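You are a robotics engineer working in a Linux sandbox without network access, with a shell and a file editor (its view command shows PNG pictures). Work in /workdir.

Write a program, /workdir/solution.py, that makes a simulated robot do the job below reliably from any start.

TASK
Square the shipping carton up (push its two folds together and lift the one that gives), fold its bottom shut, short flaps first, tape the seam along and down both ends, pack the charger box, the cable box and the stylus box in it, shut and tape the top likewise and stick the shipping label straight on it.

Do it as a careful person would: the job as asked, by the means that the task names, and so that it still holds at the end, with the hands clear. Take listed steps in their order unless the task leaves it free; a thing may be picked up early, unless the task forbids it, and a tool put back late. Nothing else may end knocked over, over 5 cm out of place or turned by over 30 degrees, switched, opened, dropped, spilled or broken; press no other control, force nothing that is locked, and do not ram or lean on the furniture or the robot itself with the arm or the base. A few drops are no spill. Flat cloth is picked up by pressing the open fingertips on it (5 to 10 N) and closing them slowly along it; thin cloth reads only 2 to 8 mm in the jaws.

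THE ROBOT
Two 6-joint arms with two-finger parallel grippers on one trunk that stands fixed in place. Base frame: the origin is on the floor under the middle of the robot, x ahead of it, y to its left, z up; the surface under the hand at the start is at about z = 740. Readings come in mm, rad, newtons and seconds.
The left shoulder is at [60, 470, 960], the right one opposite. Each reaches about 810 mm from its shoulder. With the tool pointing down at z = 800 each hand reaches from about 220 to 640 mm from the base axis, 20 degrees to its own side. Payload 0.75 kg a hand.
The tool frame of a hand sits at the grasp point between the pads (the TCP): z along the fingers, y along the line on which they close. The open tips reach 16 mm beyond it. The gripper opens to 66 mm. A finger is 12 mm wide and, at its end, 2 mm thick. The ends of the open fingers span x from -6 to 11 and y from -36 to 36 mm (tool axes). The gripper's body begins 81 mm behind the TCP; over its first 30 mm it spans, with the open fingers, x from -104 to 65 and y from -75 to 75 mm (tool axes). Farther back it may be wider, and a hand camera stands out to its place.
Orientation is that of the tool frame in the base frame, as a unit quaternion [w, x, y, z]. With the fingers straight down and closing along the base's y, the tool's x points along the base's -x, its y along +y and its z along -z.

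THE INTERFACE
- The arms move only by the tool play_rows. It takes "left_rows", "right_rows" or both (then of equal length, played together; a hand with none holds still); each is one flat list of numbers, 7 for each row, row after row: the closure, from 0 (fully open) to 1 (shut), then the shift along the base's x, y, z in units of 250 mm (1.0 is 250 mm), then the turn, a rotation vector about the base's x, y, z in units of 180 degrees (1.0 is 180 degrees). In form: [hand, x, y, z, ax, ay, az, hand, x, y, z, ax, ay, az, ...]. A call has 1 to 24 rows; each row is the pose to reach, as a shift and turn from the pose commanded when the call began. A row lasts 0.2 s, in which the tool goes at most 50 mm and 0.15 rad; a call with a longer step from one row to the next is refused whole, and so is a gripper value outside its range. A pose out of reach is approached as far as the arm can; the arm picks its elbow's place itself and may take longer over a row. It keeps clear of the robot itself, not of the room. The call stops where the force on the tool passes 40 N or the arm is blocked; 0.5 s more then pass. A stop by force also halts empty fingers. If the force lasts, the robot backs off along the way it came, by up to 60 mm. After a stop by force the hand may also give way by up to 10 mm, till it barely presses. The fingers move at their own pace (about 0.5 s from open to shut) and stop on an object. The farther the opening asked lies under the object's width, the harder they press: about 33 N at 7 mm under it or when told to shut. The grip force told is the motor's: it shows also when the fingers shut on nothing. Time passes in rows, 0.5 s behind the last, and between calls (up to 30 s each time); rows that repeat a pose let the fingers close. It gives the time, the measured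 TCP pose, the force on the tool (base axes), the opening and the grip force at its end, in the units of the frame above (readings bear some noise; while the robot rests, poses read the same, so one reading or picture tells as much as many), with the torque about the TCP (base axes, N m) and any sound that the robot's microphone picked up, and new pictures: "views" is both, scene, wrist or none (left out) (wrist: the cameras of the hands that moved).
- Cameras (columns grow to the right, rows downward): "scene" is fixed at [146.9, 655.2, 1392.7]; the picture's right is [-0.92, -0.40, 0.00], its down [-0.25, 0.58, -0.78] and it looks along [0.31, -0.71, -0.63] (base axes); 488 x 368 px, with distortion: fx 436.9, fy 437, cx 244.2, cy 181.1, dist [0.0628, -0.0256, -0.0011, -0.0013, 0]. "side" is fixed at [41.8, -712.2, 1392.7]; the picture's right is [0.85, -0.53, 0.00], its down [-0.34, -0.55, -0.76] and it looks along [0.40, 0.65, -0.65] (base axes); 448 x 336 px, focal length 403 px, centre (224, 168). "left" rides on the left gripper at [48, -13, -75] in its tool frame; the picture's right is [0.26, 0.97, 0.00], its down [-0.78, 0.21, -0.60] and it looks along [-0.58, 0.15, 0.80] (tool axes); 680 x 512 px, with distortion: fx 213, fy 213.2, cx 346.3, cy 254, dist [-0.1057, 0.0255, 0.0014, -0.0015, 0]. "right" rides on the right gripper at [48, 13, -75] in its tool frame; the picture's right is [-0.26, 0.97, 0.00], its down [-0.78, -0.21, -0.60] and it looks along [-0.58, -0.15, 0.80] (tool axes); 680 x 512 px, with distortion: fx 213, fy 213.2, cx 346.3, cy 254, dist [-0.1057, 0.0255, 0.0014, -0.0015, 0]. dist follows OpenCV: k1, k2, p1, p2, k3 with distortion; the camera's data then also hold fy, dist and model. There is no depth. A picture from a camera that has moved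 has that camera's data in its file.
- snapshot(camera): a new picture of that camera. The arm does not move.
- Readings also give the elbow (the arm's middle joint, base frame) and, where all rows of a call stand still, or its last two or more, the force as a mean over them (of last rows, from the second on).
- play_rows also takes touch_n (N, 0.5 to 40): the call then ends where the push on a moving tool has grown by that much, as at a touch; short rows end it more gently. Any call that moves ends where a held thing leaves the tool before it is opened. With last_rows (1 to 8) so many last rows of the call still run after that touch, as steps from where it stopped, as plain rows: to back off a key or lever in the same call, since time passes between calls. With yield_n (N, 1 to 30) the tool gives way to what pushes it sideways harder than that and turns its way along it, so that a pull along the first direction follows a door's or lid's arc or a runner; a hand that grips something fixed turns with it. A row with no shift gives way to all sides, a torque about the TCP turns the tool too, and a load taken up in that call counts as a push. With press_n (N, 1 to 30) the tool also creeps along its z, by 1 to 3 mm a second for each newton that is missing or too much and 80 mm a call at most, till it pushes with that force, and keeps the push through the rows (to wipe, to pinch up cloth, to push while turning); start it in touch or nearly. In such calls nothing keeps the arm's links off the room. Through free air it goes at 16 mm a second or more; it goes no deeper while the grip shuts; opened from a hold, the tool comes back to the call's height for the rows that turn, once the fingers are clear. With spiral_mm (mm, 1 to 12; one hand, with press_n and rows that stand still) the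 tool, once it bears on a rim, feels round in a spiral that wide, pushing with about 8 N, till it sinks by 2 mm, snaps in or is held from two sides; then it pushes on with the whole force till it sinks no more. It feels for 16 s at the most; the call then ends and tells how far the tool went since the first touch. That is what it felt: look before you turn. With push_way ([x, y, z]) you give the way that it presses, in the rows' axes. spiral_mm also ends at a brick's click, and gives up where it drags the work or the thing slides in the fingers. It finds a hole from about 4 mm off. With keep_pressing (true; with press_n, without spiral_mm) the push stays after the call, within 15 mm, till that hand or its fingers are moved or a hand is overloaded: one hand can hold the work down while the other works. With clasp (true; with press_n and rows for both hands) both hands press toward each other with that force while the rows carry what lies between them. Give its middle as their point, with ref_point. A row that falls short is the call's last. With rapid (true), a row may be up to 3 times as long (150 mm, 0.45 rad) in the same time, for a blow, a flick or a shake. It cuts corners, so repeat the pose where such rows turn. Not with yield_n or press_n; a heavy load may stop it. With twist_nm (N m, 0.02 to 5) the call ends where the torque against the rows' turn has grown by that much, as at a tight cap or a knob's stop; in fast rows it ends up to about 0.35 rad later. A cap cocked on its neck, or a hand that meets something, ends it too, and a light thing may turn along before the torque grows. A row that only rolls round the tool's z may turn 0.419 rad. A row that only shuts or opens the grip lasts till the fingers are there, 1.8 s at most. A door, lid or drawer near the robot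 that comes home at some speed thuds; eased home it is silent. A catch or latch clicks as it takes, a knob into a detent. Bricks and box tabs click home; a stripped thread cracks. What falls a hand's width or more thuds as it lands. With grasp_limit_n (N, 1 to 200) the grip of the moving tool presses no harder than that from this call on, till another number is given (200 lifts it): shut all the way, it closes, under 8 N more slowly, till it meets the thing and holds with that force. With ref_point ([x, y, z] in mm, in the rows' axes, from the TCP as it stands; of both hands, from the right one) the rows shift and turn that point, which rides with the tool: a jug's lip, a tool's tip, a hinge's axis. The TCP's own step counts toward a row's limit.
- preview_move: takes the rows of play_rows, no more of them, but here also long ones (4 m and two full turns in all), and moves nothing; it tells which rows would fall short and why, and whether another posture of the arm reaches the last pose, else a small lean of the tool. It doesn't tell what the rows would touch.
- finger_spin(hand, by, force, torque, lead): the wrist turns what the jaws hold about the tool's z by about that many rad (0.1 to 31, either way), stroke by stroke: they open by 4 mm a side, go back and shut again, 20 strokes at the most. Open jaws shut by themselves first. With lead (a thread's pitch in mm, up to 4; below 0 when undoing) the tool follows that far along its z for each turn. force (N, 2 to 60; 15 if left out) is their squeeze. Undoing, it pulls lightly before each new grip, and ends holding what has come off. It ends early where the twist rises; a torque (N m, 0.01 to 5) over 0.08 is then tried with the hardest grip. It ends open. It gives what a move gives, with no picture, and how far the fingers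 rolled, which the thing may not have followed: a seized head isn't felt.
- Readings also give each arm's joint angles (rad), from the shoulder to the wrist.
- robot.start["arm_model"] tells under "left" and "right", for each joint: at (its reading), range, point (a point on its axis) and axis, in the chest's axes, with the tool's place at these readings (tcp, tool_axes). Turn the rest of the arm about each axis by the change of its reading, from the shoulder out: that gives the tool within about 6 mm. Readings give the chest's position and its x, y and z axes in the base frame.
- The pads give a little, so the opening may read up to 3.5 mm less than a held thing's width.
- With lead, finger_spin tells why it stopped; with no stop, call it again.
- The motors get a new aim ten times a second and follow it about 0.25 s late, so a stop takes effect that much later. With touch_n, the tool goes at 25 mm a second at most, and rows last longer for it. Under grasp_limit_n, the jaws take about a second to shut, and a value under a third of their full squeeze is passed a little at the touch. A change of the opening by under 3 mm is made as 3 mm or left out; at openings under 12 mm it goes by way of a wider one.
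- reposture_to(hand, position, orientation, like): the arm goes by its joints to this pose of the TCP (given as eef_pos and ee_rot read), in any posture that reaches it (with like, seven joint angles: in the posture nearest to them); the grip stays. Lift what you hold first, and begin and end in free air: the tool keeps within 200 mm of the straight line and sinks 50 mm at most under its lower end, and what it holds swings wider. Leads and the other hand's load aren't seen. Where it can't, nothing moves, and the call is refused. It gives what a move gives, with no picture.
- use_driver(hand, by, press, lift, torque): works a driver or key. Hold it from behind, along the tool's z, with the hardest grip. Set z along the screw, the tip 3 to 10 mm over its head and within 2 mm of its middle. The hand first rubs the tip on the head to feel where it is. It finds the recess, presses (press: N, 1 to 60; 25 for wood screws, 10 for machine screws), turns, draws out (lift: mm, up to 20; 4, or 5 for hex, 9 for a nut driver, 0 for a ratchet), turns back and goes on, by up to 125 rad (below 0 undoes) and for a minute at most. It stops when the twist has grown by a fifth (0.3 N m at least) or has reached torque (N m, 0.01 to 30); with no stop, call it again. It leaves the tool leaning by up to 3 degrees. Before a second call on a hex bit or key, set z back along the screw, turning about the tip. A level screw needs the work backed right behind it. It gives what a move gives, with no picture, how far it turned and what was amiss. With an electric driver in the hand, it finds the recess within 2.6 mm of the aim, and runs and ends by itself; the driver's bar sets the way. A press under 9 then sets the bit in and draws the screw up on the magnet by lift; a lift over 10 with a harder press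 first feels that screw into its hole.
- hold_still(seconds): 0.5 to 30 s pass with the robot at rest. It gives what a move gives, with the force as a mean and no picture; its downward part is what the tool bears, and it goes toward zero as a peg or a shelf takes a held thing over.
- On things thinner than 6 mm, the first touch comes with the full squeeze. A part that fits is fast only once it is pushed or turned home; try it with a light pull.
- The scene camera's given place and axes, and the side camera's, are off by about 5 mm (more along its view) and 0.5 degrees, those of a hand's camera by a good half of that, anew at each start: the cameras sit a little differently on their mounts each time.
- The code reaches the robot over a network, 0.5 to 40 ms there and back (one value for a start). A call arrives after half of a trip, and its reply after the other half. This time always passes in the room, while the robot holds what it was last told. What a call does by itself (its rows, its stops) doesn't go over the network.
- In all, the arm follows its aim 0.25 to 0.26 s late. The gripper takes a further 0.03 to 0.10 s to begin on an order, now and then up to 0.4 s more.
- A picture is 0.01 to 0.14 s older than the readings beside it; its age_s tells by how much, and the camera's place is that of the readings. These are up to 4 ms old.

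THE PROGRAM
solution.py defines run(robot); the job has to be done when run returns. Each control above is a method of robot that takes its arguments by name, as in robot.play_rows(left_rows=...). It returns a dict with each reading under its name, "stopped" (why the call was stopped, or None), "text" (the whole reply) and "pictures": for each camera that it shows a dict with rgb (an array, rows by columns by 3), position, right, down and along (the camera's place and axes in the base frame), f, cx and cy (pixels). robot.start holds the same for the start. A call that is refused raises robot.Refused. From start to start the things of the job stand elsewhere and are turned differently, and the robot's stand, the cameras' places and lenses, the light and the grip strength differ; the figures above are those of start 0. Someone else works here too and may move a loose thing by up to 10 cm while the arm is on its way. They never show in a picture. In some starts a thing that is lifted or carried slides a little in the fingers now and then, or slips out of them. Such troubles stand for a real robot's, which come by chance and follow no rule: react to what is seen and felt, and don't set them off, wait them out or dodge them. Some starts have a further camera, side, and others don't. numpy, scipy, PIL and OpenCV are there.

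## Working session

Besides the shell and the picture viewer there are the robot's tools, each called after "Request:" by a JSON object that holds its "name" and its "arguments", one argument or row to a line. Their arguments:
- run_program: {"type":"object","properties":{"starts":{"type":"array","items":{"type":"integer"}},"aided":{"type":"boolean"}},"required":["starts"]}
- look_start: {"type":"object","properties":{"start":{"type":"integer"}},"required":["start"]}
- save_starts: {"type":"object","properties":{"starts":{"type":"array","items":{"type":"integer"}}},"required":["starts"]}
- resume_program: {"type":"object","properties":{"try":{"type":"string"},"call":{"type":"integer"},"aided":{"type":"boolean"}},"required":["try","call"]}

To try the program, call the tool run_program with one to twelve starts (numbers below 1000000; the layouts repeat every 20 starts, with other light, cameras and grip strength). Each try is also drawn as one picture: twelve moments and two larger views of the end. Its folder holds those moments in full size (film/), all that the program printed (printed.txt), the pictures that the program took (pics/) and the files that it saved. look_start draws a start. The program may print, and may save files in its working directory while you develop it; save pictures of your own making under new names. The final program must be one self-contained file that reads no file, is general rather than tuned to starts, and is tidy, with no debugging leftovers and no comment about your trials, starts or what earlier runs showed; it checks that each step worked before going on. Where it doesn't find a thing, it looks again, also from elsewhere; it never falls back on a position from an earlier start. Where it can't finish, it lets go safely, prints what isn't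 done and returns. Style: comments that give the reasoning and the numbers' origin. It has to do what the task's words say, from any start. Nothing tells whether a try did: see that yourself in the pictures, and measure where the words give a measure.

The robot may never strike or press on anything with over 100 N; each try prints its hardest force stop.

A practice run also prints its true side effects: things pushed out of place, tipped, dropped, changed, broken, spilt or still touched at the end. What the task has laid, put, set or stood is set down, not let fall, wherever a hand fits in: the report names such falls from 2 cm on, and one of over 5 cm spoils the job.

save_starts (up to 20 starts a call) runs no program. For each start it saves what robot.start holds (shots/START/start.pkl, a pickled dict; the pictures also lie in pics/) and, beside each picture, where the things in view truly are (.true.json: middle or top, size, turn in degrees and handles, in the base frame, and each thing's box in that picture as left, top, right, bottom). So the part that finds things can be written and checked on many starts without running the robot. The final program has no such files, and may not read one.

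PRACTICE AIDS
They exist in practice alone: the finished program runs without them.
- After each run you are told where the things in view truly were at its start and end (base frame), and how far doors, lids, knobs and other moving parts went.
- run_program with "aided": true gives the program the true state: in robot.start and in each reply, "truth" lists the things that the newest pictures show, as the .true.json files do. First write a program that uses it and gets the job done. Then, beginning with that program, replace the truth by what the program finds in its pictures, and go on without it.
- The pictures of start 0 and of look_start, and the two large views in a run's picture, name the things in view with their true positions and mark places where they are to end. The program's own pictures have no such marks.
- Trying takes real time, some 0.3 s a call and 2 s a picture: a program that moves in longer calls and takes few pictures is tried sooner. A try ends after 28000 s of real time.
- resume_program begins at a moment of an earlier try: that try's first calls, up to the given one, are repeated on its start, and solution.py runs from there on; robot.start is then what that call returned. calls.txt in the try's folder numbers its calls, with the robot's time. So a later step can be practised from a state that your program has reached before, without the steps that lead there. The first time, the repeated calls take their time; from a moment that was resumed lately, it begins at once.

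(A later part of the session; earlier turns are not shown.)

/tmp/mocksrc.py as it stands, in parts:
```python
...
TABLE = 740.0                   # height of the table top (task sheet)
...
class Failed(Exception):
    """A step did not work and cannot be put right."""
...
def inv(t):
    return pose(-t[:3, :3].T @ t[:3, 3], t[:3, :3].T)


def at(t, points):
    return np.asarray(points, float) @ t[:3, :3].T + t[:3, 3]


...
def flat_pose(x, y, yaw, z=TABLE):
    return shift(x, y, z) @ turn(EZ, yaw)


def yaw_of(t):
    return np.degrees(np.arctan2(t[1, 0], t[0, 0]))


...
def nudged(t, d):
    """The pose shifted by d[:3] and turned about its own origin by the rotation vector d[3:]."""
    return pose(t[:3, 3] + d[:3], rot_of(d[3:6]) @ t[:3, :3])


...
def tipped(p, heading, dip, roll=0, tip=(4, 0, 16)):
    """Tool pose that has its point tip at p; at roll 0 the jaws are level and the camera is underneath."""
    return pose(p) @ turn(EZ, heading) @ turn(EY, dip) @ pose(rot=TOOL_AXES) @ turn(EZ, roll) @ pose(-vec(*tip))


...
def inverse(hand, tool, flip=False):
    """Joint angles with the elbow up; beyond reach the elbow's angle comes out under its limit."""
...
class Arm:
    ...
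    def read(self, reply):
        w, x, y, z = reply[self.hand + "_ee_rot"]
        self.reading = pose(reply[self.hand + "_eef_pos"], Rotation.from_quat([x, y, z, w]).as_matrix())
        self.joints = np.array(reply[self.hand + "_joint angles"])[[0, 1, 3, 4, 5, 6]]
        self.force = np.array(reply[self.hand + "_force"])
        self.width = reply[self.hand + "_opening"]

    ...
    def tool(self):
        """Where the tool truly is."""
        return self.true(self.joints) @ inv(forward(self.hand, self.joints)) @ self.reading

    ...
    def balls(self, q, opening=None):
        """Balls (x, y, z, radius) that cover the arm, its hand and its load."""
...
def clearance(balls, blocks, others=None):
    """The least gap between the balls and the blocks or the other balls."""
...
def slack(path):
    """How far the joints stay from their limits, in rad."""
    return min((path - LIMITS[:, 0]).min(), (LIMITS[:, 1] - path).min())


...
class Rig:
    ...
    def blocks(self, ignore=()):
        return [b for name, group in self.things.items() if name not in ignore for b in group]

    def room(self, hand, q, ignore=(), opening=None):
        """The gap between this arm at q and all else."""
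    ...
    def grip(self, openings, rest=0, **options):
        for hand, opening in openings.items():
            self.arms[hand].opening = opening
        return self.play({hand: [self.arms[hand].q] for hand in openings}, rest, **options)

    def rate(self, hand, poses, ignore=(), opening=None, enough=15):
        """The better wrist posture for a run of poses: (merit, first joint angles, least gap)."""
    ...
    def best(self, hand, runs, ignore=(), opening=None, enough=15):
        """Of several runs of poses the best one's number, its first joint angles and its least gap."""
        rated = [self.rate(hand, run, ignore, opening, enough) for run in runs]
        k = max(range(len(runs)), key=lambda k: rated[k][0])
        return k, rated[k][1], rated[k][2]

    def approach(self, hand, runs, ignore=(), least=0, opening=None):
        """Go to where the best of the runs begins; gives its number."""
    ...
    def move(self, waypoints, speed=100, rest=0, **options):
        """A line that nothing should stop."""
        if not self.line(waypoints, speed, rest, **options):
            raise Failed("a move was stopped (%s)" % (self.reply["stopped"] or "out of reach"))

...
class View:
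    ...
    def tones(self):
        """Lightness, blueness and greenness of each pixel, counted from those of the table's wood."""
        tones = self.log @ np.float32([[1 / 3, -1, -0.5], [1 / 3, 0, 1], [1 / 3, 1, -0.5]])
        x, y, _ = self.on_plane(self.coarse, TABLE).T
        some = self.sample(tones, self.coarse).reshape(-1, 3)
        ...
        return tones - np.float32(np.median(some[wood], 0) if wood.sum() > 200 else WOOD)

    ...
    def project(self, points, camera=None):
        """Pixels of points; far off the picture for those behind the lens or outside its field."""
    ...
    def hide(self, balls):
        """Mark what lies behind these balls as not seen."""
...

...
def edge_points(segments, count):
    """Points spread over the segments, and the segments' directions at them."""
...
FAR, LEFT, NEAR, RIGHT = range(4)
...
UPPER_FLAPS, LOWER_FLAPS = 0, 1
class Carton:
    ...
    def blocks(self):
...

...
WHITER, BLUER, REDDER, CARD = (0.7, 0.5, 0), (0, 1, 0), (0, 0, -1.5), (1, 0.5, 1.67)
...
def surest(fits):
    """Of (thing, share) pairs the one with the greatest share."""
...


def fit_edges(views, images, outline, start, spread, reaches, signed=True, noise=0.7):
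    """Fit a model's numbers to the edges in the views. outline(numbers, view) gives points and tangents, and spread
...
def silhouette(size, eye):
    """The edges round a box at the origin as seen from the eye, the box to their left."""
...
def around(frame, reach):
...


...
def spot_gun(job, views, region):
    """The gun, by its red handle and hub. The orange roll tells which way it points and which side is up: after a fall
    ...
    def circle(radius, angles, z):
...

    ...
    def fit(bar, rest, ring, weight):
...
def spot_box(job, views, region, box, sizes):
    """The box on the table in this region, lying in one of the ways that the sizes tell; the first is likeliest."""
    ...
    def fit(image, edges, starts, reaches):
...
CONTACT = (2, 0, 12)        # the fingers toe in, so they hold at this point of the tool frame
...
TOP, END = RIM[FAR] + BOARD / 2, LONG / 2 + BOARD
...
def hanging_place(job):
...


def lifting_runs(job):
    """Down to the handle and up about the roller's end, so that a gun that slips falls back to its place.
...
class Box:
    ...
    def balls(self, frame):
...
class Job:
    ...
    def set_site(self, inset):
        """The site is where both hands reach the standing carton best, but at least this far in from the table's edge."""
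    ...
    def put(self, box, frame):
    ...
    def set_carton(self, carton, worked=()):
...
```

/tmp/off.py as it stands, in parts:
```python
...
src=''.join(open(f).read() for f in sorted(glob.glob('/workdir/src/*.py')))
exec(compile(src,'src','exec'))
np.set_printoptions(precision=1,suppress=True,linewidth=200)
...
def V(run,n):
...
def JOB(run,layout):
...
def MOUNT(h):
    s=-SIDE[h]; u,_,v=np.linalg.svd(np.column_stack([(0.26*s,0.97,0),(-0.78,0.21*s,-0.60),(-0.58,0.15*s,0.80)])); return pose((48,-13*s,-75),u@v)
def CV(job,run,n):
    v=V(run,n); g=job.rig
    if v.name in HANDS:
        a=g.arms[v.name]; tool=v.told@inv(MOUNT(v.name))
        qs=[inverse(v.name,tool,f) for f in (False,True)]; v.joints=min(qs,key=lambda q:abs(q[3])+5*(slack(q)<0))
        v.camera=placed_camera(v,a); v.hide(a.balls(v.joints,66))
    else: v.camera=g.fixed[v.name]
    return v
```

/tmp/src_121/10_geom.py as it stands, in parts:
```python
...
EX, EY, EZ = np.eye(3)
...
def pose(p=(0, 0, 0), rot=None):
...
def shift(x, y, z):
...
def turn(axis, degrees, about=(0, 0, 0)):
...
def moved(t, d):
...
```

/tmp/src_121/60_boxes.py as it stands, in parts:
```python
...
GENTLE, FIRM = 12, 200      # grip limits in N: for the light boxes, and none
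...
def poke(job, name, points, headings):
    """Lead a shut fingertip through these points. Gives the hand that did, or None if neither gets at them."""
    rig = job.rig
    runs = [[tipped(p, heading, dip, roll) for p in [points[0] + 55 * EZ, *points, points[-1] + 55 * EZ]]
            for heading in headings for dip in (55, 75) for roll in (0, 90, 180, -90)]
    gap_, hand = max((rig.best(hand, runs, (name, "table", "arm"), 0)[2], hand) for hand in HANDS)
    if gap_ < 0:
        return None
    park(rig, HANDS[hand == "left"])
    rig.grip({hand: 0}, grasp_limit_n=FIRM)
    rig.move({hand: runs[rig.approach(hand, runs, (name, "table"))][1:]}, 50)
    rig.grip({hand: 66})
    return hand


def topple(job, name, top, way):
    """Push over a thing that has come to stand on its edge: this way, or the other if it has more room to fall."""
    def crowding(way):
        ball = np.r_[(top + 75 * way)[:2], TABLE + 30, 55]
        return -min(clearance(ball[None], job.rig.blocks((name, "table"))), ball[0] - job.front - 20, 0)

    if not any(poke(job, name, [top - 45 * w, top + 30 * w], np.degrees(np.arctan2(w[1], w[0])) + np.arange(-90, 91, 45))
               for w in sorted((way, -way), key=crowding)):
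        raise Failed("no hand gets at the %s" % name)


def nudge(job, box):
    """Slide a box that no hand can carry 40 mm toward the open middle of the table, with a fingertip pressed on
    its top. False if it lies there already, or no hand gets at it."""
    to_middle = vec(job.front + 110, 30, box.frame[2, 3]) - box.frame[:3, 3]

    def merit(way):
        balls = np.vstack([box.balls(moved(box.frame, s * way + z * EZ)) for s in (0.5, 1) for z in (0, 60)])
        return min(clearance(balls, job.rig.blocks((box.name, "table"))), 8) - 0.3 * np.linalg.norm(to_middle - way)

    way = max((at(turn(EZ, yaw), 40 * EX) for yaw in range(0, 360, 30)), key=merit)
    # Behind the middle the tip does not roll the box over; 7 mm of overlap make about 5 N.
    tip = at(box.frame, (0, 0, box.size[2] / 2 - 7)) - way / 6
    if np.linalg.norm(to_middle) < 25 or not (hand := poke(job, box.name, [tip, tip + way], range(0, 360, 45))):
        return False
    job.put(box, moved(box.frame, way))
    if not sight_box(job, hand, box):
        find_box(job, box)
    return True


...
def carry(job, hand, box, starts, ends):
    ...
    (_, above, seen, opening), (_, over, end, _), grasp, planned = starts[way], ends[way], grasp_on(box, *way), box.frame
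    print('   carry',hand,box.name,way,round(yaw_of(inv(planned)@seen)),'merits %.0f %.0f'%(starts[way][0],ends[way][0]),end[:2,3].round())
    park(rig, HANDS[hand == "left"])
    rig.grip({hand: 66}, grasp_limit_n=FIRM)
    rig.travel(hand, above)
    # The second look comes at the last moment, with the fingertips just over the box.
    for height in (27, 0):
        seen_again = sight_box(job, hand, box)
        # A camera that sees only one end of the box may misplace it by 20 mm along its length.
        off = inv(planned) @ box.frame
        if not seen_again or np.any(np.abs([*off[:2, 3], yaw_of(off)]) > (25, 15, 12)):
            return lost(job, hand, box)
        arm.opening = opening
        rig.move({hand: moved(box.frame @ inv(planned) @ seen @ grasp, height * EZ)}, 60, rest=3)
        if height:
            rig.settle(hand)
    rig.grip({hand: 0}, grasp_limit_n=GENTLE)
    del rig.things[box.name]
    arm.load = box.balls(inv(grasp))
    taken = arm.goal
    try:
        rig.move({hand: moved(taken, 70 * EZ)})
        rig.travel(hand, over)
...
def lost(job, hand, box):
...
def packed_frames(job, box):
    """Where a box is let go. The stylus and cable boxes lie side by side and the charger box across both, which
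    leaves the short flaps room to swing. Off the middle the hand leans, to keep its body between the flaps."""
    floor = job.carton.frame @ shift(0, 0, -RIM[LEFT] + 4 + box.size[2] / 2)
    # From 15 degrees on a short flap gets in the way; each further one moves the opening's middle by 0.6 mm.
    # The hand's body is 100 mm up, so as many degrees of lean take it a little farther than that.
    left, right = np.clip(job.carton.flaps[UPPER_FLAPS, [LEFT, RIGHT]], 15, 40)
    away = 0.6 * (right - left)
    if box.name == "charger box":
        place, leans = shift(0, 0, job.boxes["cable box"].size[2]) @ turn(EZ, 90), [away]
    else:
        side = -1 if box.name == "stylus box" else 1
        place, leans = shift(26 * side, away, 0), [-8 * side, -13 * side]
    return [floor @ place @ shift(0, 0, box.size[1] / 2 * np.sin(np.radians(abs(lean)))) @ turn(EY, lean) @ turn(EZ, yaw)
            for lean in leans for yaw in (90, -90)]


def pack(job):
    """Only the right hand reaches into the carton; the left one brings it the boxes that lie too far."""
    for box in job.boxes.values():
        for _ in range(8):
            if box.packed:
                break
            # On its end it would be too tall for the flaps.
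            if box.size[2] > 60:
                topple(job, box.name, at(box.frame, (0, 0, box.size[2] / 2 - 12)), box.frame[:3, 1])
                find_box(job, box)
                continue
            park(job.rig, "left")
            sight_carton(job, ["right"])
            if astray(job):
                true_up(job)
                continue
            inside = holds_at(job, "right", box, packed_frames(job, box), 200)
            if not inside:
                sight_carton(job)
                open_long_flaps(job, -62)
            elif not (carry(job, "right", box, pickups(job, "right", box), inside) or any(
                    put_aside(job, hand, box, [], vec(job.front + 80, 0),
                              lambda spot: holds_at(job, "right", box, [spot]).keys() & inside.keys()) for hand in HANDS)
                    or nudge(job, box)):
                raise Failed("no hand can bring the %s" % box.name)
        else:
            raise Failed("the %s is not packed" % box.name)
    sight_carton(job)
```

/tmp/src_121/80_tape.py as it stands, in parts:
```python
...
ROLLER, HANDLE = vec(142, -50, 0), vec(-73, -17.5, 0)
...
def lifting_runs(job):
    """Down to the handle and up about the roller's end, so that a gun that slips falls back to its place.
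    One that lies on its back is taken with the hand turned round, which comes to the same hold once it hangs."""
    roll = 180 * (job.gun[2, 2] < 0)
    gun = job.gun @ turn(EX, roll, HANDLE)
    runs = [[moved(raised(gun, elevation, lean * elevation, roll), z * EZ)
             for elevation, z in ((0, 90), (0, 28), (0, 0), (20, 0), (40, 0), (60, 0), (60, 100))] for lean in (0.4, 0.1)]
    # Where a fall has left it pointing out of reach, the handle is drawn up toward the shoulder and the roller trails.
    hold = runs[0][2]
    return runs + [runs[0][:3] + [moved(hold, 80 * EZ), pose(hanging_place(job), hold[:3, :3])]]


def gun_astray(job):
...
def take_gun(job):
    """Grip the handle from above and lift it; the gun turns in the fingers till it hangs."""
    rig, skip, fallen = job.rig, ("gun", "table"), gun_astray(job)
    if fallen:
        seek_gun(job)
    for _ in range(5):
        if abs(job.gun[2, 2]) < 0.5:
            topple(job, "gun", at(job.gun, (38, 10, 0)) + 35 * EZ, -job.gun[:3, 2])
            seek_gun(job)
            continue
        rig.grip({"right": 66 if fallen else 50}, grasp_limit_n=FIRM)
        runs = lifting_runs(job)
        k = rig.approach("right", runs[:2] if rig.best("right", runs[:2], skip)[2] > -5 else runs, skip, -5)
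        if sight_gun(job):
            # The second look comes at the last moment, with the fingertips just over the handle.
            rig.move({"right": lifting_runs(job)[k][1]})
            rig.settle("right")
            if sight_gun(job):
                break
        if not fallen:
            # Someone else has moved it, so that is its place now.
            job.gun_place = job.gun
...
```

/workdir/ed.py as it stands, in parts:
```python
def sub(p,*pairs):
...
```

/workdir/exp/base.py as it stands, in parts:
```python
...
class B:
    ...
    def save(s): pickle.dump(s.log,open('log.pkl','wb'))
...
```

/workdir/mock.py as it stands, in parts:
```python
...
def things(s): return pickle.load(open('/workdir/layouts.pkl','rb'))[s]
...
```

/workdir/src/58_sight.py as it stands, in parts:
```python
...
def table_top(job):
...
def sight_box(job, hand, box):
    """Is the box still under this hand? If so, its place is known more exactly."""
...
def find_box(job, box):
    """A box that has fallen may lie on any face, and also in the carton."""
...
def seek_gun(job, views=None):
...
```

```bash
cd /workdir; sed -i 's/def CV(job,run,n):/def CV(job,run,n,w=66):/; s/a.balls(v.joints,66)/a.balls(v.joints,w)/' /tmp/off.py
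cat > /tmp/t3.py <<'E'
s=open('/tmp/off.py').read().replace("exec(compile(src,","src=src.replace('        return foot @ rest, weight * share','        if share>.3: print(bar[:2,3].round(),round(yaw_of(bar)),rest[2,3],round(share,2),[(round(float(o.mean()),2),len(o)) if len(o) else None for o in orange])\\n        return foot @ rest, weight * share').replace('    gun, share = surest(fit(bar @','    print([(b[:2,3].round(),round(yaw_of(b))) for b in bars])\\n    gun, share = surest(fit(bar @')\nexec(compile(src,")
exec(s)
job=JOB('124_start519',19)
run='122_start519'
c=Carton(flat_pose(385,-212,10,TABLE+TOP),0); c.flaps[0]=90; c.flaps[1]=0; c.frame[2,3]+=75; job.set_carton(c)
for ns,w in (((600,602,604,608,610,612,615,616),0),((623,625,627,631,633,635,638,639),0),((647,649,651,655,657,659,662,663),0),((671,673,675,679,681,683,686,687),0),((772,774,776,780,782,784,787,788),14),((964,966,968,972,974,976,979,980),50)):
    vs=[CV(job,run,n,w) for n in ns]
    print(ns[0],spot_gun(job,vs,table_top(job)),job.gun[:3,3])
E
python3 /tmp/t3.py; awk '$1>=560 && $1<=720' runs/122_start519/calls.txt | awk '{printf "%s:%s:%s ",$1,$2,substr($4,1,1)}'; python3 mont.py v/a.png 4 0.5 runs/122_start519/pics/{627,651,675,693,717,735,751,776}_right.png
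```

```text
[(array([ 354., -684.]), 20), (array([ 705., -423.]), 88), (array([ 492., -630.]), 0)]
[ 354. -684.] 20 49.0 0.68 [(1.0, 11), None, (0.96, 11), None, (0.98, 1), None, None, (0.77, 11)]
   gun share 0.54
600 True [ 435.4 -664.3  789. ]
[(array([ 360., -699.]), 176), (array([ 504., -693.]), 164), (array([ 702., -426.]), 84)]
[ 360. -699.] 176 21.0 0.4 [(0.02, 4), None, None, (0.01, 13), (0.01, 13), (0.0, 8), None, (0.0, 13)]
[ 360. -699.] -4 21.0 0.35 [(1.0, 13), None, (0.08, 13), None, None, None, None, (0.01, 13)]
[ 360. -699.] -4 49.0 0.56 [(0.97, 11), None, (0.99, 11), None, None, None, None, (0.86, 11)]
   gun share 0.45
623 True [ 443.2 -708.8  789. ]
[(array([ 360., -726.]), 164), (array([ 495., -756.]), 144), (array([ 705., -423.]), 88)]
[ 360. -726.] -16 49.0 0.58 [(0.97, 11), None, (0.99, 11), None, None, None, None, (0.87, 11)]
   gun share 0.47
647 True [ 437.9 -756.4  789. ]
[(array([ 348., -744.]), 152), (array([ 477., -813.]), 128), (array([ 702., -426.]), 84)]
   gun share 0.24
671 False [ 437.9 -756.4  789. ]
[(array([ 309., -819.]), 104), (array([ 702., -426.]), 84), (array([588., 156.]), 120)]
   gun share 0.12
772 False [ 437.9 -756.4  789. ]
[(array([ 309., -819.]), 104), (array([ 702., -426.]), 84), (array([588., 156.]), 120)]
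   gun share 0.11
964 False [ 437.9 -756.4  789. ]
560:1004.1:p 561:1009.4:p 562:1011.5:p 563:1011.6:s 564:1012.9:p 565:1012.9:s 566:1015.9:p 567:1015.9:s 568:1021.3:p 569:1024.6:p 570:1024.6:s 571:1024.6:s 572:1028.6:p 573:1032.3:p 574:1033.6:p 575:1038.1:p 576:1039.2:p 577:1043.6:p 578:1043.6:s 579:1045.3:p 580:1045.3:s 581:1048.9:p 582:1048.9:s 583:1052.3:p 584:1057.6:p 585:1059.7:p 586:1059.8:s 587:1061.1:p 588:1061.1:s 589:1064.1:p 590:1064.1:s 591:1069.4:p 592:1072.8:p 593:1072.8:s 594:1072.8:s 595:1077.3:p 596:1080.9:p 597:1082.2:p 598:1083.8:p 599:1088.3:p 600:1089.4:p 601:1094.5:p 602:1094.5:s 603:1096.3:p 604:1096.3:s 605:1099.8:p 606:1099.9:s 607:1103.2:p 608:1108.6:p 609:1110.7:p 610:1110.7:s 611:1112.2:p 612:1112.2:s 613:1115.2:p 614:1115.2:s 615:1120.6:p 616:1123.9:p 617:1123.9:s 618:1124.0:s 619:1128.2:p 620:1132.6:p 621:1133.9:p 622:1135.2:p 623:1139.8:p 624:1140.9:p 625:1145.6:p 626:1145.6:s 627:1147.5:p 628:1147.5:s 629:1151.0:p 630:1151.1:s 631:1154.4:p 632:1159.8:p 633:1161.9:p 634:1161.9:s 635:1163.2:p 636:1163.2:s 637:1166.2:p 638:1166.2:s 639:1171.6:p 640:1174.9:p 641:1174.9:s 642:1174.9:s 643:1180.4:p 644:1180.4:s 645:1181.9:p 646:1181.9:s 647:1185.1:p 648:1185.1:s 649:1187.3:p 650:1190.6:p 651:1190.6:s 652:1192.1:p 653:1192.2:s 654:1195.1:p 655:1195.1:s 656:1197.1:p 657:1197.1:s 658:1197.1:s 659:1201.4:p 660:1205.7:p 661:1207.0:p 662:1208.4:p 663:1209.7:p 664:1214.2:p 665:1215.3:p 666:1220.7:p 667:1222.0:p 668:1222.0:s 669:1223.7:p 670:1223.8:s 671:1227.3:p 672:1227.3:s 673:1230.7:p 674:1236.0:p 675:1238.1:p 676:1238.2:s 677:1239.5:p 678:1239.5:s 679:1242.5:p 680:1242.5:s 681:1247.9:p 682:1251.2:p 683:1251.2:s 684:1251.2:s 685:1256.4:p 686:1256.5:s 687:1258.0:p 688:1258.0:s 689:1261.2:p 690:1261.2:s 691:1263.3:p 692:1266.8:p 693:1266.8:s 694:1268.3:p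 695:1268.3:s 696:1271.3:p 697:1271.3:s 698:1273.2:p 699:1273.3:s 700:1273.3:s 701:1277.5:p 702:1277.6:s 703:1279.6:p 704:1279.6:s 705:1283.1:p 706:1283.1:s 707:1287.5:p 708:1287.5:s 709:1292.9:p 710:1295.8:p 711:1295.8:s 712:1298.3:p 713:1298.4:s 714:1303.7:p 715:1306.2:p 716:1306.3:s 717:1306.3:s 718:1310.7:p 719:1315.5:p 720:1316.8:p 
```

View /workdir/v/a.png

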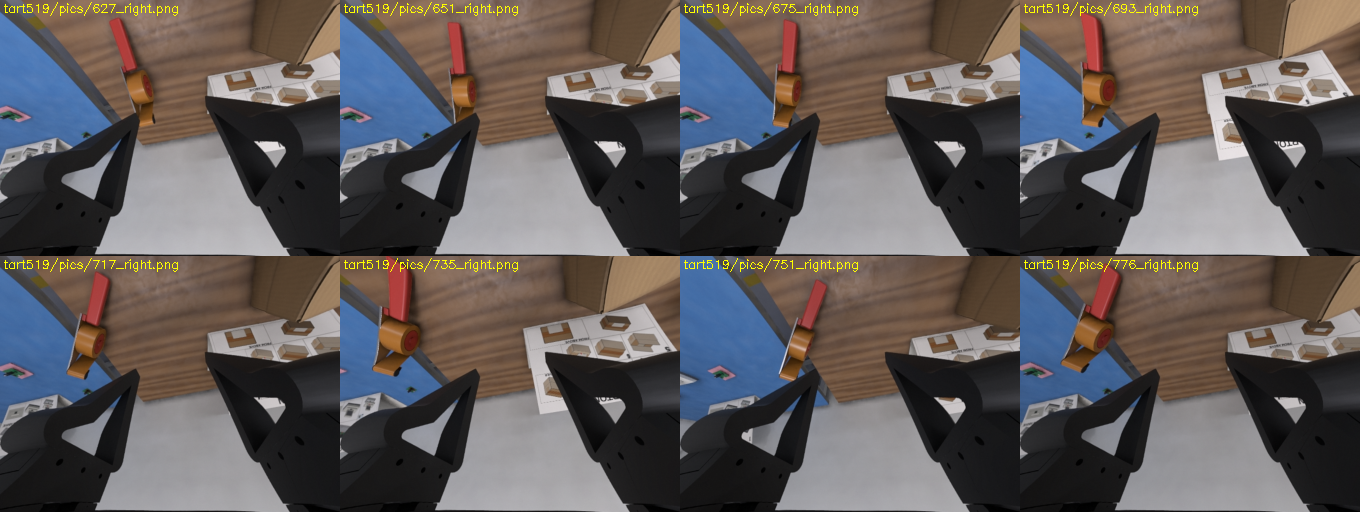

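```bash
cd /workdir; sed -n 1,115p src/10_geom.py | grep -A7 -E "^def (turn|tipped|aim|flat_pose|gap|moved|blend|pose|yaw_of)\b"; cat > /tmp/t4.py <<'E'
exec(open('/tmp/off.py').read())
job=JOB('124_start500',0); print(job.gun_place[:3,3],yaw_of(job.gun_place),job.front)
run='122_start500'
job.set_site(98)
c=Carton(flat_pose(385,-212,10,TABLE+TOP),0); c.flaps[0]=90; c.flaps[1]=0; c.frame[2,3]+=75; job.set_carton(c)
vs=[CV(job,run,n,14) for n in (470,472,474,478,480,482,486,487)]
print(spot_gun(job,vs,table_top(job)),job.gun,yaw_of(job.gun))
g=job.rig; g.arms['right'].opening=66
pickle.dump(job.gun,open('/tmp/gun500.pkl','wb'))
for r in lifting_runs(job): print(g.rate('right',r,('gun','table'))[2],g.rate('right',r[:3],('gun','table'))[2],g.rate('right',r[:4],('gun','table'))[2])
hold=lifting_runs(job)[0][2]
for a in (0,15,-15,30,-30):
  o=[]
  for b in (0,20,-20,40,-40):
    h=hold@turn(EY,b,CONTACT)@turn(EX,a,CONTACT)
    r=[h@shift(0,0,-90),h@shift(0,0,-28),h,moved(h,80*EZ),pose(hanging_place(job),h[:3,:3])]
    o.append('%5.0f/%5.0f'%(g.rate('right',r[:3],('gun','table'))[2],g.rate('right',r,('gun','table'))[2]))
  print(a,o)
E
python3 /tmp/t4.py; cat runs/122_start500/printed.txt | cut -c1-120; python3 mont.py v/a.png 4 0.6 runs/122_start500/pics/{470,474}_right.png runs/122_start500/pics/{486,487}_*.png
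```

```text
def pose(p=(0, 0, 0), rot=None):
    t = np.eye(4)
    t[:3, 3] = p
    if rot is not None:
        t[:3, :3] = rot
    return t


--
def turn(axis, degrees, about=(0, 0, 0)):
    rot = rot_of(unit(axis) * np.radians(degrees))
    return pose(np.asarray(about, float) - rot @ about, rot)


def inv(t):
    return pose(-t[:3, :3].T @ t[:3, 3], t[:3, :3].T)

--
def moved(t, d):
    return pose(t[:3, 3] + d, t[:3, :3])


def aim(p, z, y):
    """Tool pose at p with the fingers along z, closing as nearly along y as can be."""
    z = unit(z)
    y = unit(y - z * np.dot(y, z))
    return pose(p, np.column_stack([np.cross(y, z), y, z]))


def flat_pose(x, y, yaw, z=TABLE):
    return shift(x, y, z) @ turn(EZ, yaw)


def yaw_of(t):
    return np.degrees(np.arctan2(t[1, 0], t[0, 0]))


def wrap(degrees, period=360.0):
    return (degrees + period / 2) % period - period / 2


def gap(a, b):
    """Distance in mm and angle in rad between two poses."""
    cos = (np.sum(a[:3, :3] * b[:3, :3]) - 1) / 2
    return np.linalg.norm(a[:3, 3] - b[:3, 3]), np.arccos(np.clip(cos, -1, 1))


def blend(a, b, s):
    step = rot_of(s * rotvec(b[:3, :3] @ a[:3, :3].T))
    return pose(a[:3, 3] + s * (b[:3, 3] - a[:3, 3]), step @ a[:3, :3])


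def nudged(t, d):
    """The pose shifted by d[:3] and turned about its own origin by the rotation vector d[3:]."""
    return pose(t[:3, 3] + d[:3], rot_of(d[3:6]) @ t[:3, :3])
[ 553.5 -549.3  769. ] 19.729435421218675 249.0
   gun share 0.44
True [[  -0.3   -1.    -0.   603.9]
 [  -1.     0.3    0.  -410.7]
 [   0.     0.    -1.   761. ]
 [   0.     0.     0.     1. ]] -108.17639094923007
-inf -inf -inf
-inf -inf -inf
-inf -inf -inf
0 [' -inf/ -inf', ' -inf/ -inf', '    3/    3', ' -inf/ -inf', '    4/    4']
15 ['   10/   10', ' -inf/ -inf', '   11/   11', ' -inf/ -inf', '   11/   11']
-15 [' -inf/ -inf', ' -inf/ -inf', ' -inf/ -inf', ' -inf/ -inf', ' -inf/ -inf']
30 ['   -2/   -2', '   14/    9', '    6/    6', ' -inf/ -inf', '   17/   17']
-30 [' -inf/ -inf', ' -inf/ -inf', ' -inf/ -inf', ' -inf/ -inf', ' -inf/ -inf']
Trouble with taping the bottom: a move was stopped (stopped in row 12 (right hand): the held thing left the tool; the co
Trouble with putting the tape gun back: the right hand has no room.
Trouble with putting the tape gun back: the right hand has no room.
Trouble with putting the tape gun back: the right hand has no room.
Trouble with taping the top: the right hand has no room.
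Trouble with taping the top: the right hand has no room.
Trouble with taping the top: the right hand has no room.
Trouble with taping the top: the right hand has no room.
Trouble with taping the top: the right hand has no room.
Trouble with taping the top: the right hand has no room.
Trouble with taping the top: the right hand has no room.
Not done: taping the top, labelling.
```

View /workdir/v/a.png

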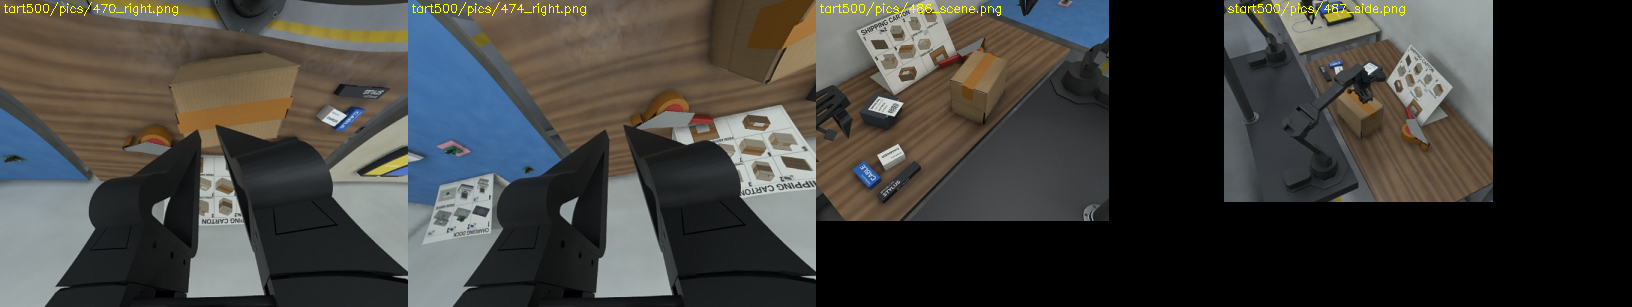

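```bash
cd /workdir; grep -n -A8 "^def tipped" src/*.py | cut -d- -f3-; cat > /tmp/e2.py <<'E'
import sys; sys.path.insert(0,'/workdir')
from ed import sub
sub('src/80_tape.py','''    # Where a fall has left it pointing out of reach, the handle is drawn up toward the shoulder and the roller trails.
    hold = runs[0][2]
    return runs + [runs[0][:3] + [moved(hold, 80 * EZ), pose(hanging_place(job), hold[:3, :3])]]
''','''    # Where a fall has left it far off or close to something, the hand leans; beyond 28 degrees across the handle a
    # finger would meet the table. Then the handle is drawn up toward the shoulder and the roller trails.
    holds = [runs[0][2] @ turn(EY, along, CONTACT) @ turn(EX, across, CONTACT)
             for across in (0, 14, -14, 28, -28) for along in (0, 20, -20, 40, -40)]
    return runs + [[hold @ shift(0, 0, -90), hold @ shift(0, 0, -35), hold, moved(hold, 80 * EZ),
                    pose(hanging_place(job), hold[:3, :3])] for hold in holds]


def approach_gun(job, runs, counts):
    """The plainer runs come first, so the choice is among the first few if one of these has room."""
    rig, skip = job.rig, ("gun", "table")
    count = next((n for n in counts if rig.best("right", runs[:n], skip)[2] > (-5 if n == 2 else 5)), None)
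    return rig.approach("right", runs[:count], skip, -5)


def lay_gun_over(job):
    """A gun that has come to stand on its edge only slides if it is pushed. So the hand grips its handle and tips it
    well past its balance, which is at 30 degrees: toward its plate, or else on its back."""
    rig, handle, along = job.rig, at(job.gun, HANDLE), np.cross(job.gun[:3, 2], EZ)
    holds = [tipped(handle, yaw_of(job.gun), dip, roll_, CONTACT) for dip in (90, 70, 110, 50, 130) for roll_ in (0, 180)]
    runs = [[hold @ shift(0, 0, -90), hold, over, over @ shift(0, 0, -80)]
            for angle in (55, -55) for hold in holds for over in [turn(along, angle, handle) @ hold]]
    run = runs[approach_gun(job, runs, [len(holds)])]
    for step, opening in zip(run[1:], (0, 66, 66)):
        rig.move({"right": step}, 60)
        rig.grip({"right": opening})
''')
sub('src/80_tape.py','''    rig, skip, fallen = job.rig, ("gun", "table"), gun_astray(job)
    if fallen:
        seek_gun(job)
    for _ in range(5):
        if abs(job.gun[2, 2]) < 0.5:
            topple(job, "gun", at(job.gun, (38, 10, 0)) + 35 * EZ, -job.gun[:3, 2])
            seek_gun(job)
            continue
        rig.grip({"right": 66 if fallen else 50}, grasp_limit_n=FIRM)
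        runs = lifting_runs(job)
        k = rig.approach("right", runs[:2] if rig.best("right", runs[:2], skip)[2] > -5 else runs, skip, -5)
''','''    rig, fallen = job.rig, gun_astray(job)
    if fallen:
        seek_gun(job)
    for _ in range(5):
        rig.grip({"right": 66 if fallen else 50}, grasp_limit_n=FIRM)
        if abs(job.gun[2, 2]) < 0.5:
            lay_gun_over(job)
            seek_gun(job)
            continue
        k = approach_gun(job, lifting_runs(job), (2, 7, 17))
''')
sub('src/60_boxes.py','''def topple(job, name, top, way):
    """Push over a thing that has come to stand on its edge: this way, or the other if it has more room to fall."""
    def crowding(way):
        ball = np.r_[(top + 75 * way)[:2], TABLE + 30, 55]
        return -min(clearance(ball[None], job.rig.blocks((name, "table"))), ball[0] - job.front - 20, 0)

    if not any(poke(job, name, [top - 45 * w, top + 30 * w], np.degrees(np.arctan2(w[1], w[0])) + np.arange(-90, 91, 45))
               for w in sorted((way, -way), key=crowding)):
        raise Failed("no hand gets at the %s" % name)
''','''def topple(job, box):
    """Push over a box that has come to stand on its end, to the side where it has more room to fall."""
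    top, across = at(box.frame, (0, 0, box.size[2] / 2 - 12)), box.frame[:3, 1]

    def crowding(way):
        ball = np.r_[(top + 75 * way)[:2], TABLE + 30, 55]
        return -min(clearance(ball[None], job.rig.blocks((box.name, "table"))), ball[0] - job.front - 20, 0)

    if not any(poke(job, box.name, [top - 45 * w, top + 30 * w], yaw_of(box.frame) + np.arange(0, 360, 45))
               for w in sorted((across, -across), key=crowding)):
        raise Failed("no hand gets at the %s" % box.name)
    find_box(job, box)
''')
sub('src/60_boxes.py','''                topple(job, box.name, at(box.frame, (0, 0, box.size[2] / 2 - 12)), box.frame[:3, 1])
                find_box(job, box)
''','''                topple(job, box)
''')
sub('src/60_boxes.py','''    if np.linalg.norm(to_middle) < 25 or not (hand := poke(job, box.name, [tip, tip + way], range(0, 360, 45))):
        return False
    job.put(box, moved(box.frame, way))
    if not sight_box(job, hand, box):
        find_box(job, box)
    return True
''','''    if np.linalg.norm(to_middle) < 25 or not poke(job, box.name, [tip, tip + way], range(0, 360, 45)):
        return False
    job.put(box, moved(box.frame, way))
    find_box(job, box)
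    return True
''')
sub('src/60_boxes.py','''Gives the hand that did, or None if neither gets at them."""''','''False if neither hand gets at them."""''')
sub('src/60_boxes.py','''    if gap_ < 0:
        return None
''','''    if gap_ < 0:
        return False
''')
sub('src/60_boxes.py','''    rig.grip({hand: 66})
    return hand
''','''    rig.grip({hand: 66})
    return True
''')
sub('src/60_boxes.py','''        # A camera that sees only one end of the box may misplace it by 20 mm along its length.
        off = inv(planned) @ box.frame
        if not seen_again or np.any(np.abs([*off[:2, 3], yaw_of(off)]) > (25, 15, 12)):
            return lost(job, hand, box)
''','''        off = inv(planned) @ box.frame
        if not seen_again or np.any(np.abs([*off[:2, 3], yaw_of(off)]) > (25, 15, 12)):
            return lost(job, hand, box)
        # From so near the camera may miss the box's ends, so along its length the survey, good to 5 mm, counts.
        job.put(box, box.frame @ shift(np.clip(off[0, 3], -5, 5) - off[0, 3], 0, 0)); print('   off', off[:2, 3], yaw_of(off))
''')
sub('src/60_boxes.py','''    # From 15 degrees on a short flap gets in the way; each further one moves the opening's middle by 0.6 mm.
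    # The hand's body is 100 mm up, so as many degrees of lean take it a little farther than that.
    left, right = np.clip(job.carton.flaps[UPPER_FLAPS, [LEFT, RIGHT]], 15, 40)
''','''    # Each degree that a short flap leans in moves the opening's middle by 0.6 mm; the short boxes mind that from 15
    # degrees on. The hand's body is 100 mm up, so as many degrees of lean take it a little farther than that.
    left, right = np.clip(job.carton.flaps[UPPER_FLAPS, [LEFT, RIGHT]], 15 * (box.size[0] < 100), 40)
''')
E
python3 /tmp/e2.py; python3 /tmp/pl.py 122_start510 660 720 | cut -c1-150 | tail -30
```

```text
src/10_geom.py:125:def tipped(p, heading, dip, roll=0, tip=(4, 0, 16)):
    """Tool pose that has its point tip at p; at roll 0 the jaws are level and the camera is underneath."""
    return pose(p) @ turn(EZ, heading) @ turn(EY, dip) @ pose(rot=TOOL_AXES) @ turn(EZ, roll) @ pose(-vec(*tip))


def shoulder(hand):
    return vec(60, -470 * SIDE[hand], 960)
```

```bash
cd /workdir; for f in $(ls runs/122_start510/pics/*.json | awk -F/ '{split($NF,a,"_"); if (a[1]>=672 && a[1]<=735) print}' | grep -E 'left|right'); do echo $(basename $f) $(cut -c1-38 $f); done; grep -n "" runs/122_start519/calls.txt | sed -n 535,560p | cut -d: -f2 | tr '\n' ';'; echo;  grep snapshot runs/122_start500/calls.txt | awk '$1>425 && $1<500 {printf "%s ",$1}'; echo; ls runs/122_start500/pics | grep png | awk -F_ '$1>450 && $1<520' | tr '\n' ' '; cat exp/chk.py | head -40; ls runs/124_start5*/
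```

```text
673_left.json {"position": [244.2, 50.2, 1118.9], "r
674_right.json {"position": [319.5, -493.5, 1128.6],
679_left.json {"position": [254.1, 367.1, 1182.3], "
680_right.json {"position": [331.4, -484.4, 1127.4],
686_left.json {"position": [307.6, 249.9, 908.0], "r
691_left.json {"position": [308.4, 252.9, 867.0], "r
704_left.json {"position": [256.9, 366.4, 1184.7], "
705_right.json {"position": [330.0, -482.9, 1127.9],
711_right.json {"position": [397.4, -18.6, 902.7], "r
716_right.json {"position": [400.9, -16.8, 856.4], "r
728_right.json {"position": [371.6, -221.2, 1098.7],
730_left.json {"position": [254.7, 368.1, 1186.2], "
731_right.json {"position": [330.4, -480.2, 1129.7],
535 959.4 s play_rows;536 960.9 s play_rows;537 962.3 s play_rows;538 963.6 s play_rows;539 964.7 s play_rows;540 966.1 s play_rows;541 967.5 s play_rows;542 968.8 s play_rows;543 974.3 s play_rows;544 976.0 s play_rows;545 977.3 s play_rows;546 979.6 s play_rows;547 982.2 s play_rows;548 982.2 s snapshot;549 982.2 s snapshot;550 982.2 s snapshot;551 982.3 s snapshot;552 988.1 s play_rows;553 990.6 s play_rows;554 995.4 s play_rows;555 995.4 s snapshot;556 997.2 s play_rows;557 997.2 s snapshot;558 1000.7 s play_rows;559 1000.7 s snapshot;560 1004.1 s play_rows;
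426 428 430 434 436 438 441 442 445 446 447 448 451 452 453 454 457 459 461 465 467 469 472 473 475 477 479 482 484 486 488 489 495 496 497 498 
452_right.png 454_right.png 456_right.png 470_right.png 472_right.png 474_right.png 478_left.png 480_left.png 482_left.png 486_scene.png 487_side.png 490_left.png 491_right.png 492_scene.png 493_side.png 496_left.png 497_right.png 498_scene.png 499_side.png 502_right.png 504_right.png 506_right.png 510_left.png 512_left.png 514_left.png 517_scene.png 518_side.png 
# ---- harness: real perception, errors against the truth are logged only
SEEN=[]; _look=look
def look(rig,name):
    v=_look(rig,name); SEEN.append(v); return v
def record(job_,kind,views,**k):
    g=job_.rig; V=[]
    for v in views:
        d={a:b for a,b in vars(v).items() if a not in('rgb','log','free','tones','likeness','grain','coarse','depth')}; d['png']=cv2.imencode('.png',v.rgb.astype(np.uint8))[1]; d['fpng']=cv2.imencode('.png',v.free)[1]; V.append(d)
    with open('data.pkl','ab') as f: pickle.dump(dict(k,kind=kind,n=g.robot.n,views=V,truth=g.robot.truth),f)
def _err(F,G,per=360): d=inv(G)@F; return 'err %.0f %.0f %.1f'%(d[0,3],d[1,3],wrap(yaw_of(d),per))
def _report(job,name,a):
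    T=job.rig.robot.truth
    if not T: return ''
    if name=='survey': return 'front %.0f left %.0f '%(job.front,job.left_edge)+' | '.join([_err(job.flat,flat_now()),_err(job.gun,tpose('red tape gun')@shift(0,2,0)),_err(job.label,tpose('shipping label')@turn(EZ,90))]+[_err(b.frame,tpose(b.name),180) for b in job.boxes.values()])
    if name in('sight_box','find_box'): return _err(a[-1].frame,tpose(a[-1].name),180)+' '+str(a[-1].size)
    if name=='sight_flat': return _err(job.flat,flat_now())
    if name in('sight_gun','seek_gun'): return _err(job.gun,tpose('red tape gun')@shift(0,2,0))
    if name=='sight_label': return _err(job.label,tpose('shipping label')@turn(EZ,90))
    if name=='sight_hold':
        G=true_gun(); F=job.rig.arms['right'].tool@job.hold; return 'lean %.1f (%.1f) handle %s roller err %s'%(lean_of(job.hold),lean_of(inv(job.rig.arms['right'].tool)@G),at(job.hold,HANDLE).round(),(at(inv(G)@F,ROLLER)-ROLLER).round())
    if name=='sight_carton':
        c=job.carton; t=true_carton(c,job.carton.turned,4); return '%s y%.0f err %s skew %.0f (%.0f) %s (%s)'%(c.frame[:3,3].round(),yaw_of(c.frame),(offset(t.frame,c.frame)*(1,1,1,57,57,57)).round().astype(int),c.skew,t.skew,c.flaps[0].round().astype(int),t.flaps[0].round().astype(int))
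    return ''
DEPTH=[0]
def _wrap(name):
    f=globals()[name]
    def g(job,*a):
        if not DEPTH[0]: SEEN.clear()
        S=state_of(job); DEPTH[0]+=1
        try: r=f(job,*a)
        finally:
            DEPTH[0]-=1
            if not DEPTH[0] and (RECORD or sys.exc_info()[0]): record(job,name,SEEN,args=[getattr(x,'name',x) for x in a if not isinstance(x,list)],arms={h:dict(vars(job.rig.arms[h])) for h in HANDS},**S)
        try: print('#%d'%job.rig.robot.n,name,_report(job,name,a))
        except Exception as e: print('#%d'%job.rig.robot.n,name,'no report',repr(e))
        return r
    globals()[name]=g
RECORD=True
for _n in('survey','sight_box','find_box','sight_flat','sight_gun','sight_label','sight_label_end','sight_hold','sight_carton','sight_held_label','seek_gun'): _wrap(_n)
runs/124_start500/:
calls.txt
data.pkl
film
film.png
log.pkl
out.txt
pics
printed.txt
solution.py
state_72.pkl

runs/124_start519/:
calls.txt
data.pkl
film
film.png
log.pkl
out.txt
pics
printed.txt
solution.py
state_74.pkl
```

```bash
cd /workdir; python3 mont.py v/a.png 3 0.6 runs/122_start510/pics/{686,691}_left.png runs/122_start510/pics/{711,716,728}_right.png runs/122_start510/pics/706_*.png
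```

```text
(no output)
```

View /workdir/v/a.png

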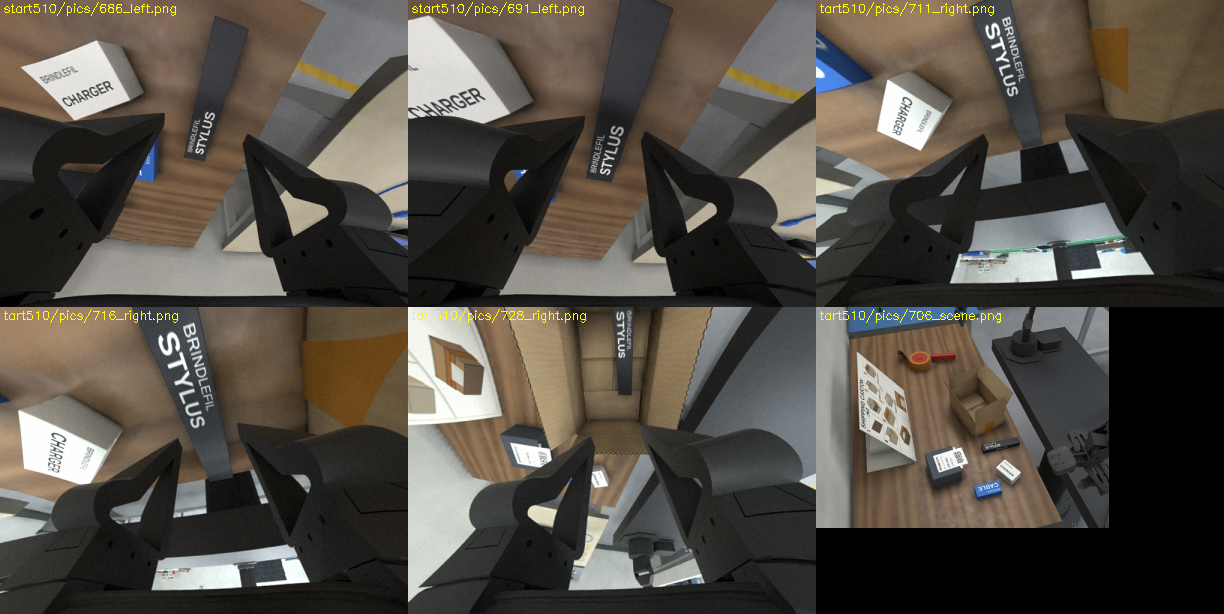

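```bash
cd /workdir; cat > /tmp/t5.py <<'E'
exec(open('/tmp/off.py').read())
run='122_start510'
size=(160,32,22)
ims=[]
for n in (686,691,711,716):
    v=V(run,n); tool=v.told@inv(MOUNT(v.name)); a=Arm(v.name)
    q=min([inverse(v.name,tool,f) for f in (False,True)],key=lambda q:abs(q[3])+5*(slack(q)<0)); v.hide(a.balls(q,66 if n in(686,711) else 48))
    c=at(tool,CONTACT); yaw=yaw_of(tool)
    res=[]
    for al in (-24,-12,0,12,24):
      for ac in (-8,0,8):
        f0=flat_pose(c[0],c[1],yaw,TABLE+11)@shift(al,ac,0)
        P,T=edge_points(silhouette(size,at(inv(f0),v.camera[:3,3])),12)
        def out(d,_):
            f=f0@nudged(np.eye(4),d); return at(f,P),T@f[:3,:3].T,np.ones(len(P),bool)
        d,s=fit_edges([v],[v.tones@np.float32(BLUER)],out,np.zeros(6),(10,10,8,.04,.04,.1),(8,5,3,2),noise=.3)
        res.append((s,f0@nudged(np.eye(4),d),P))
    res.sort(key=lambda r:-r[0])
    print(n,c,'tilt',np.degrees(np.arcsin(tool[2,0])).round(),[(round(s,2),at(inv(f),c).round()) for s,f,_ in res[:4]])
    im=v.rgb.copy()
    for p in v.project(at(res[0][1],res[0][2])): cv2.circle(im,tuple(p.astype(int).tolist()),2,(0,255,0),-1)
    ims.append(im[:340,200:480])
Image.fromarray(np.hstack(ims)).resize((1680,510)).save('v/a.png')
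E
python3 /tmp/t5.py
```

```text
686 [353.5 265.6 821.4] tilt 1.0 [(np.float64(0.92), array([-3.,  1., 74.])), (np.float64(0.92), array([-3.,  1., 73.])), (np.float64(0.92), array([-3.,  1., 74.])), (np.float64(0.91), array([-2.,  2., 73.]))]
691 [354.1 267.1 780. ] tilt 1.0 [(np.float64(0.91), array([-3., -2., 30.])), (np.float64(0.91), array([-3., -2., 30.])), (np.float64(0.91), array([-3., -2., 30.])), (np.float64(0.91), array([-3., -2., 30.]))]
711 [338.   -8.2 823.8] tilt -9.0 [(np.float64(0.89), array([-3.,  1., 77.])), (np.float64(0.89), array([-3.,  1., 77.])), (np.float64(0.89), array([-3.,  2., 77.])), (np.float64(0.89), array([-3.,  1., 77.]))]
716 [340.9  -6.5 778. ] tilt -10.0 [(np.float64(0.8), array([ 1.,  0., 30.])), (np.float64(0.8), array([ 1.,  0., 30.])), (np.float64(0.79), array([ 1.,  0., 30.])), (np.float64(0.73), array([ 3.,  0., 30.]))]
```

View /workdir/v/a.png

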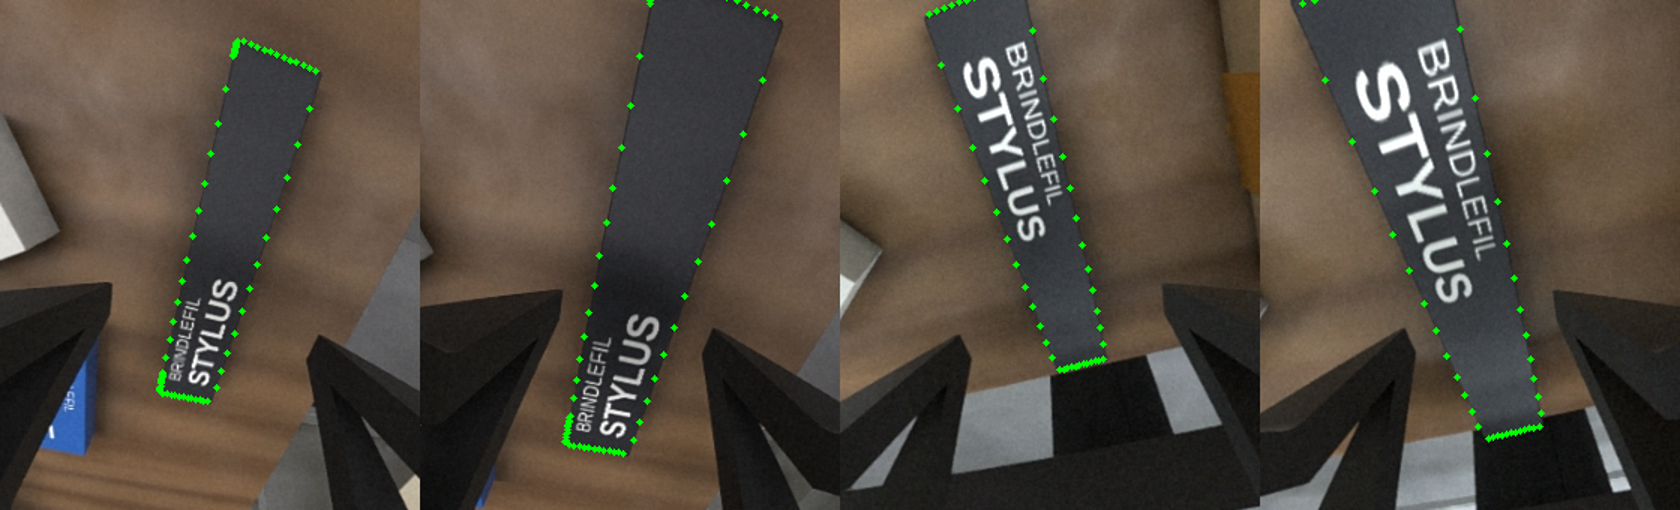

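```bash
cd /workdir; cat >> /tmp/t5.py <<'E'
job=JOB('124_start500',10); job.rig.things={k:job.rig.things[k] for k in('table','robot')}
f=res[0][1]; flat=flat_pose(*f[:2,3],yaw_of(f),TABLE+11); box=job.boxes['stylus box']; cam=flat@inv(f)@v.camera
rnd=np.random.default_rng(0)
for i in range(8):
    v.camera=nudged(cam,rnd.normal(size=6)*(2,2,2,.01,.01,.01)*(i>0)); box.frame=flat
    spot_box(job,[v],around(flat,110),box,[box.size]); print((box.frame-flat)[:2,3])
E
python3 /tmp/t5.py | tail -16 | paste - -;  awk '$1>=678 && $1<=712' runs/122_start510/calls.txt | awk '{printf "%s:%s:%s ",$1,$2,substr($4,1,1)}'; python3 mont.py v/a.png 3 0.9 runs/122_start510/pics/{728_right,730_left,731_right,705_right,704_left}.png runs/122_start510/pics/732_*.png
```

```text
   stylus box share 0.49	[-29.6   0.7]
   stylus box share 0.53	[-26.8   1.8]
   stylus box share 0.49	[-29.6  -0. ]
   stylus box share 0.49	[-28.6   4.3]
   stylus box share 0.79	[ 4.6 -1.1]
   stylus box share 0.49	[-31.9   0.5]
   stylus box share 0.49	[-30.3   0.8]
   stylus box share 0.45	[-28.    0.5]
678:1212.9:p 679:1214.2:p 680:1215.4:p 681:1216.6:p 682:1219.3:p 683:1220.7:p 684:1220.7:s 685:1225.7:p 686:1225.7:s 687:1225.8:s 688:1225.8:s 689:1225.8:s 690:1230.6:p 691:1231.5:p 692:1235.7:p 693:1235.7:s 694:1237.8:p 695:1239.2:p 696:1239.2:s 697:1241.1:p 698:1243.2:p 699:1244.6:p 700:1246.9:p 701:1248.1:p 702:1249.4:p 703:1250.7:p 704:1252.0:p 705:1253.2:p 706:1254.1:p 707:1255.4:p 708:1260.2:p 709:1263.4:p 710:1263.5:s 711:1263.5:s 712:1263.5:s 
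```

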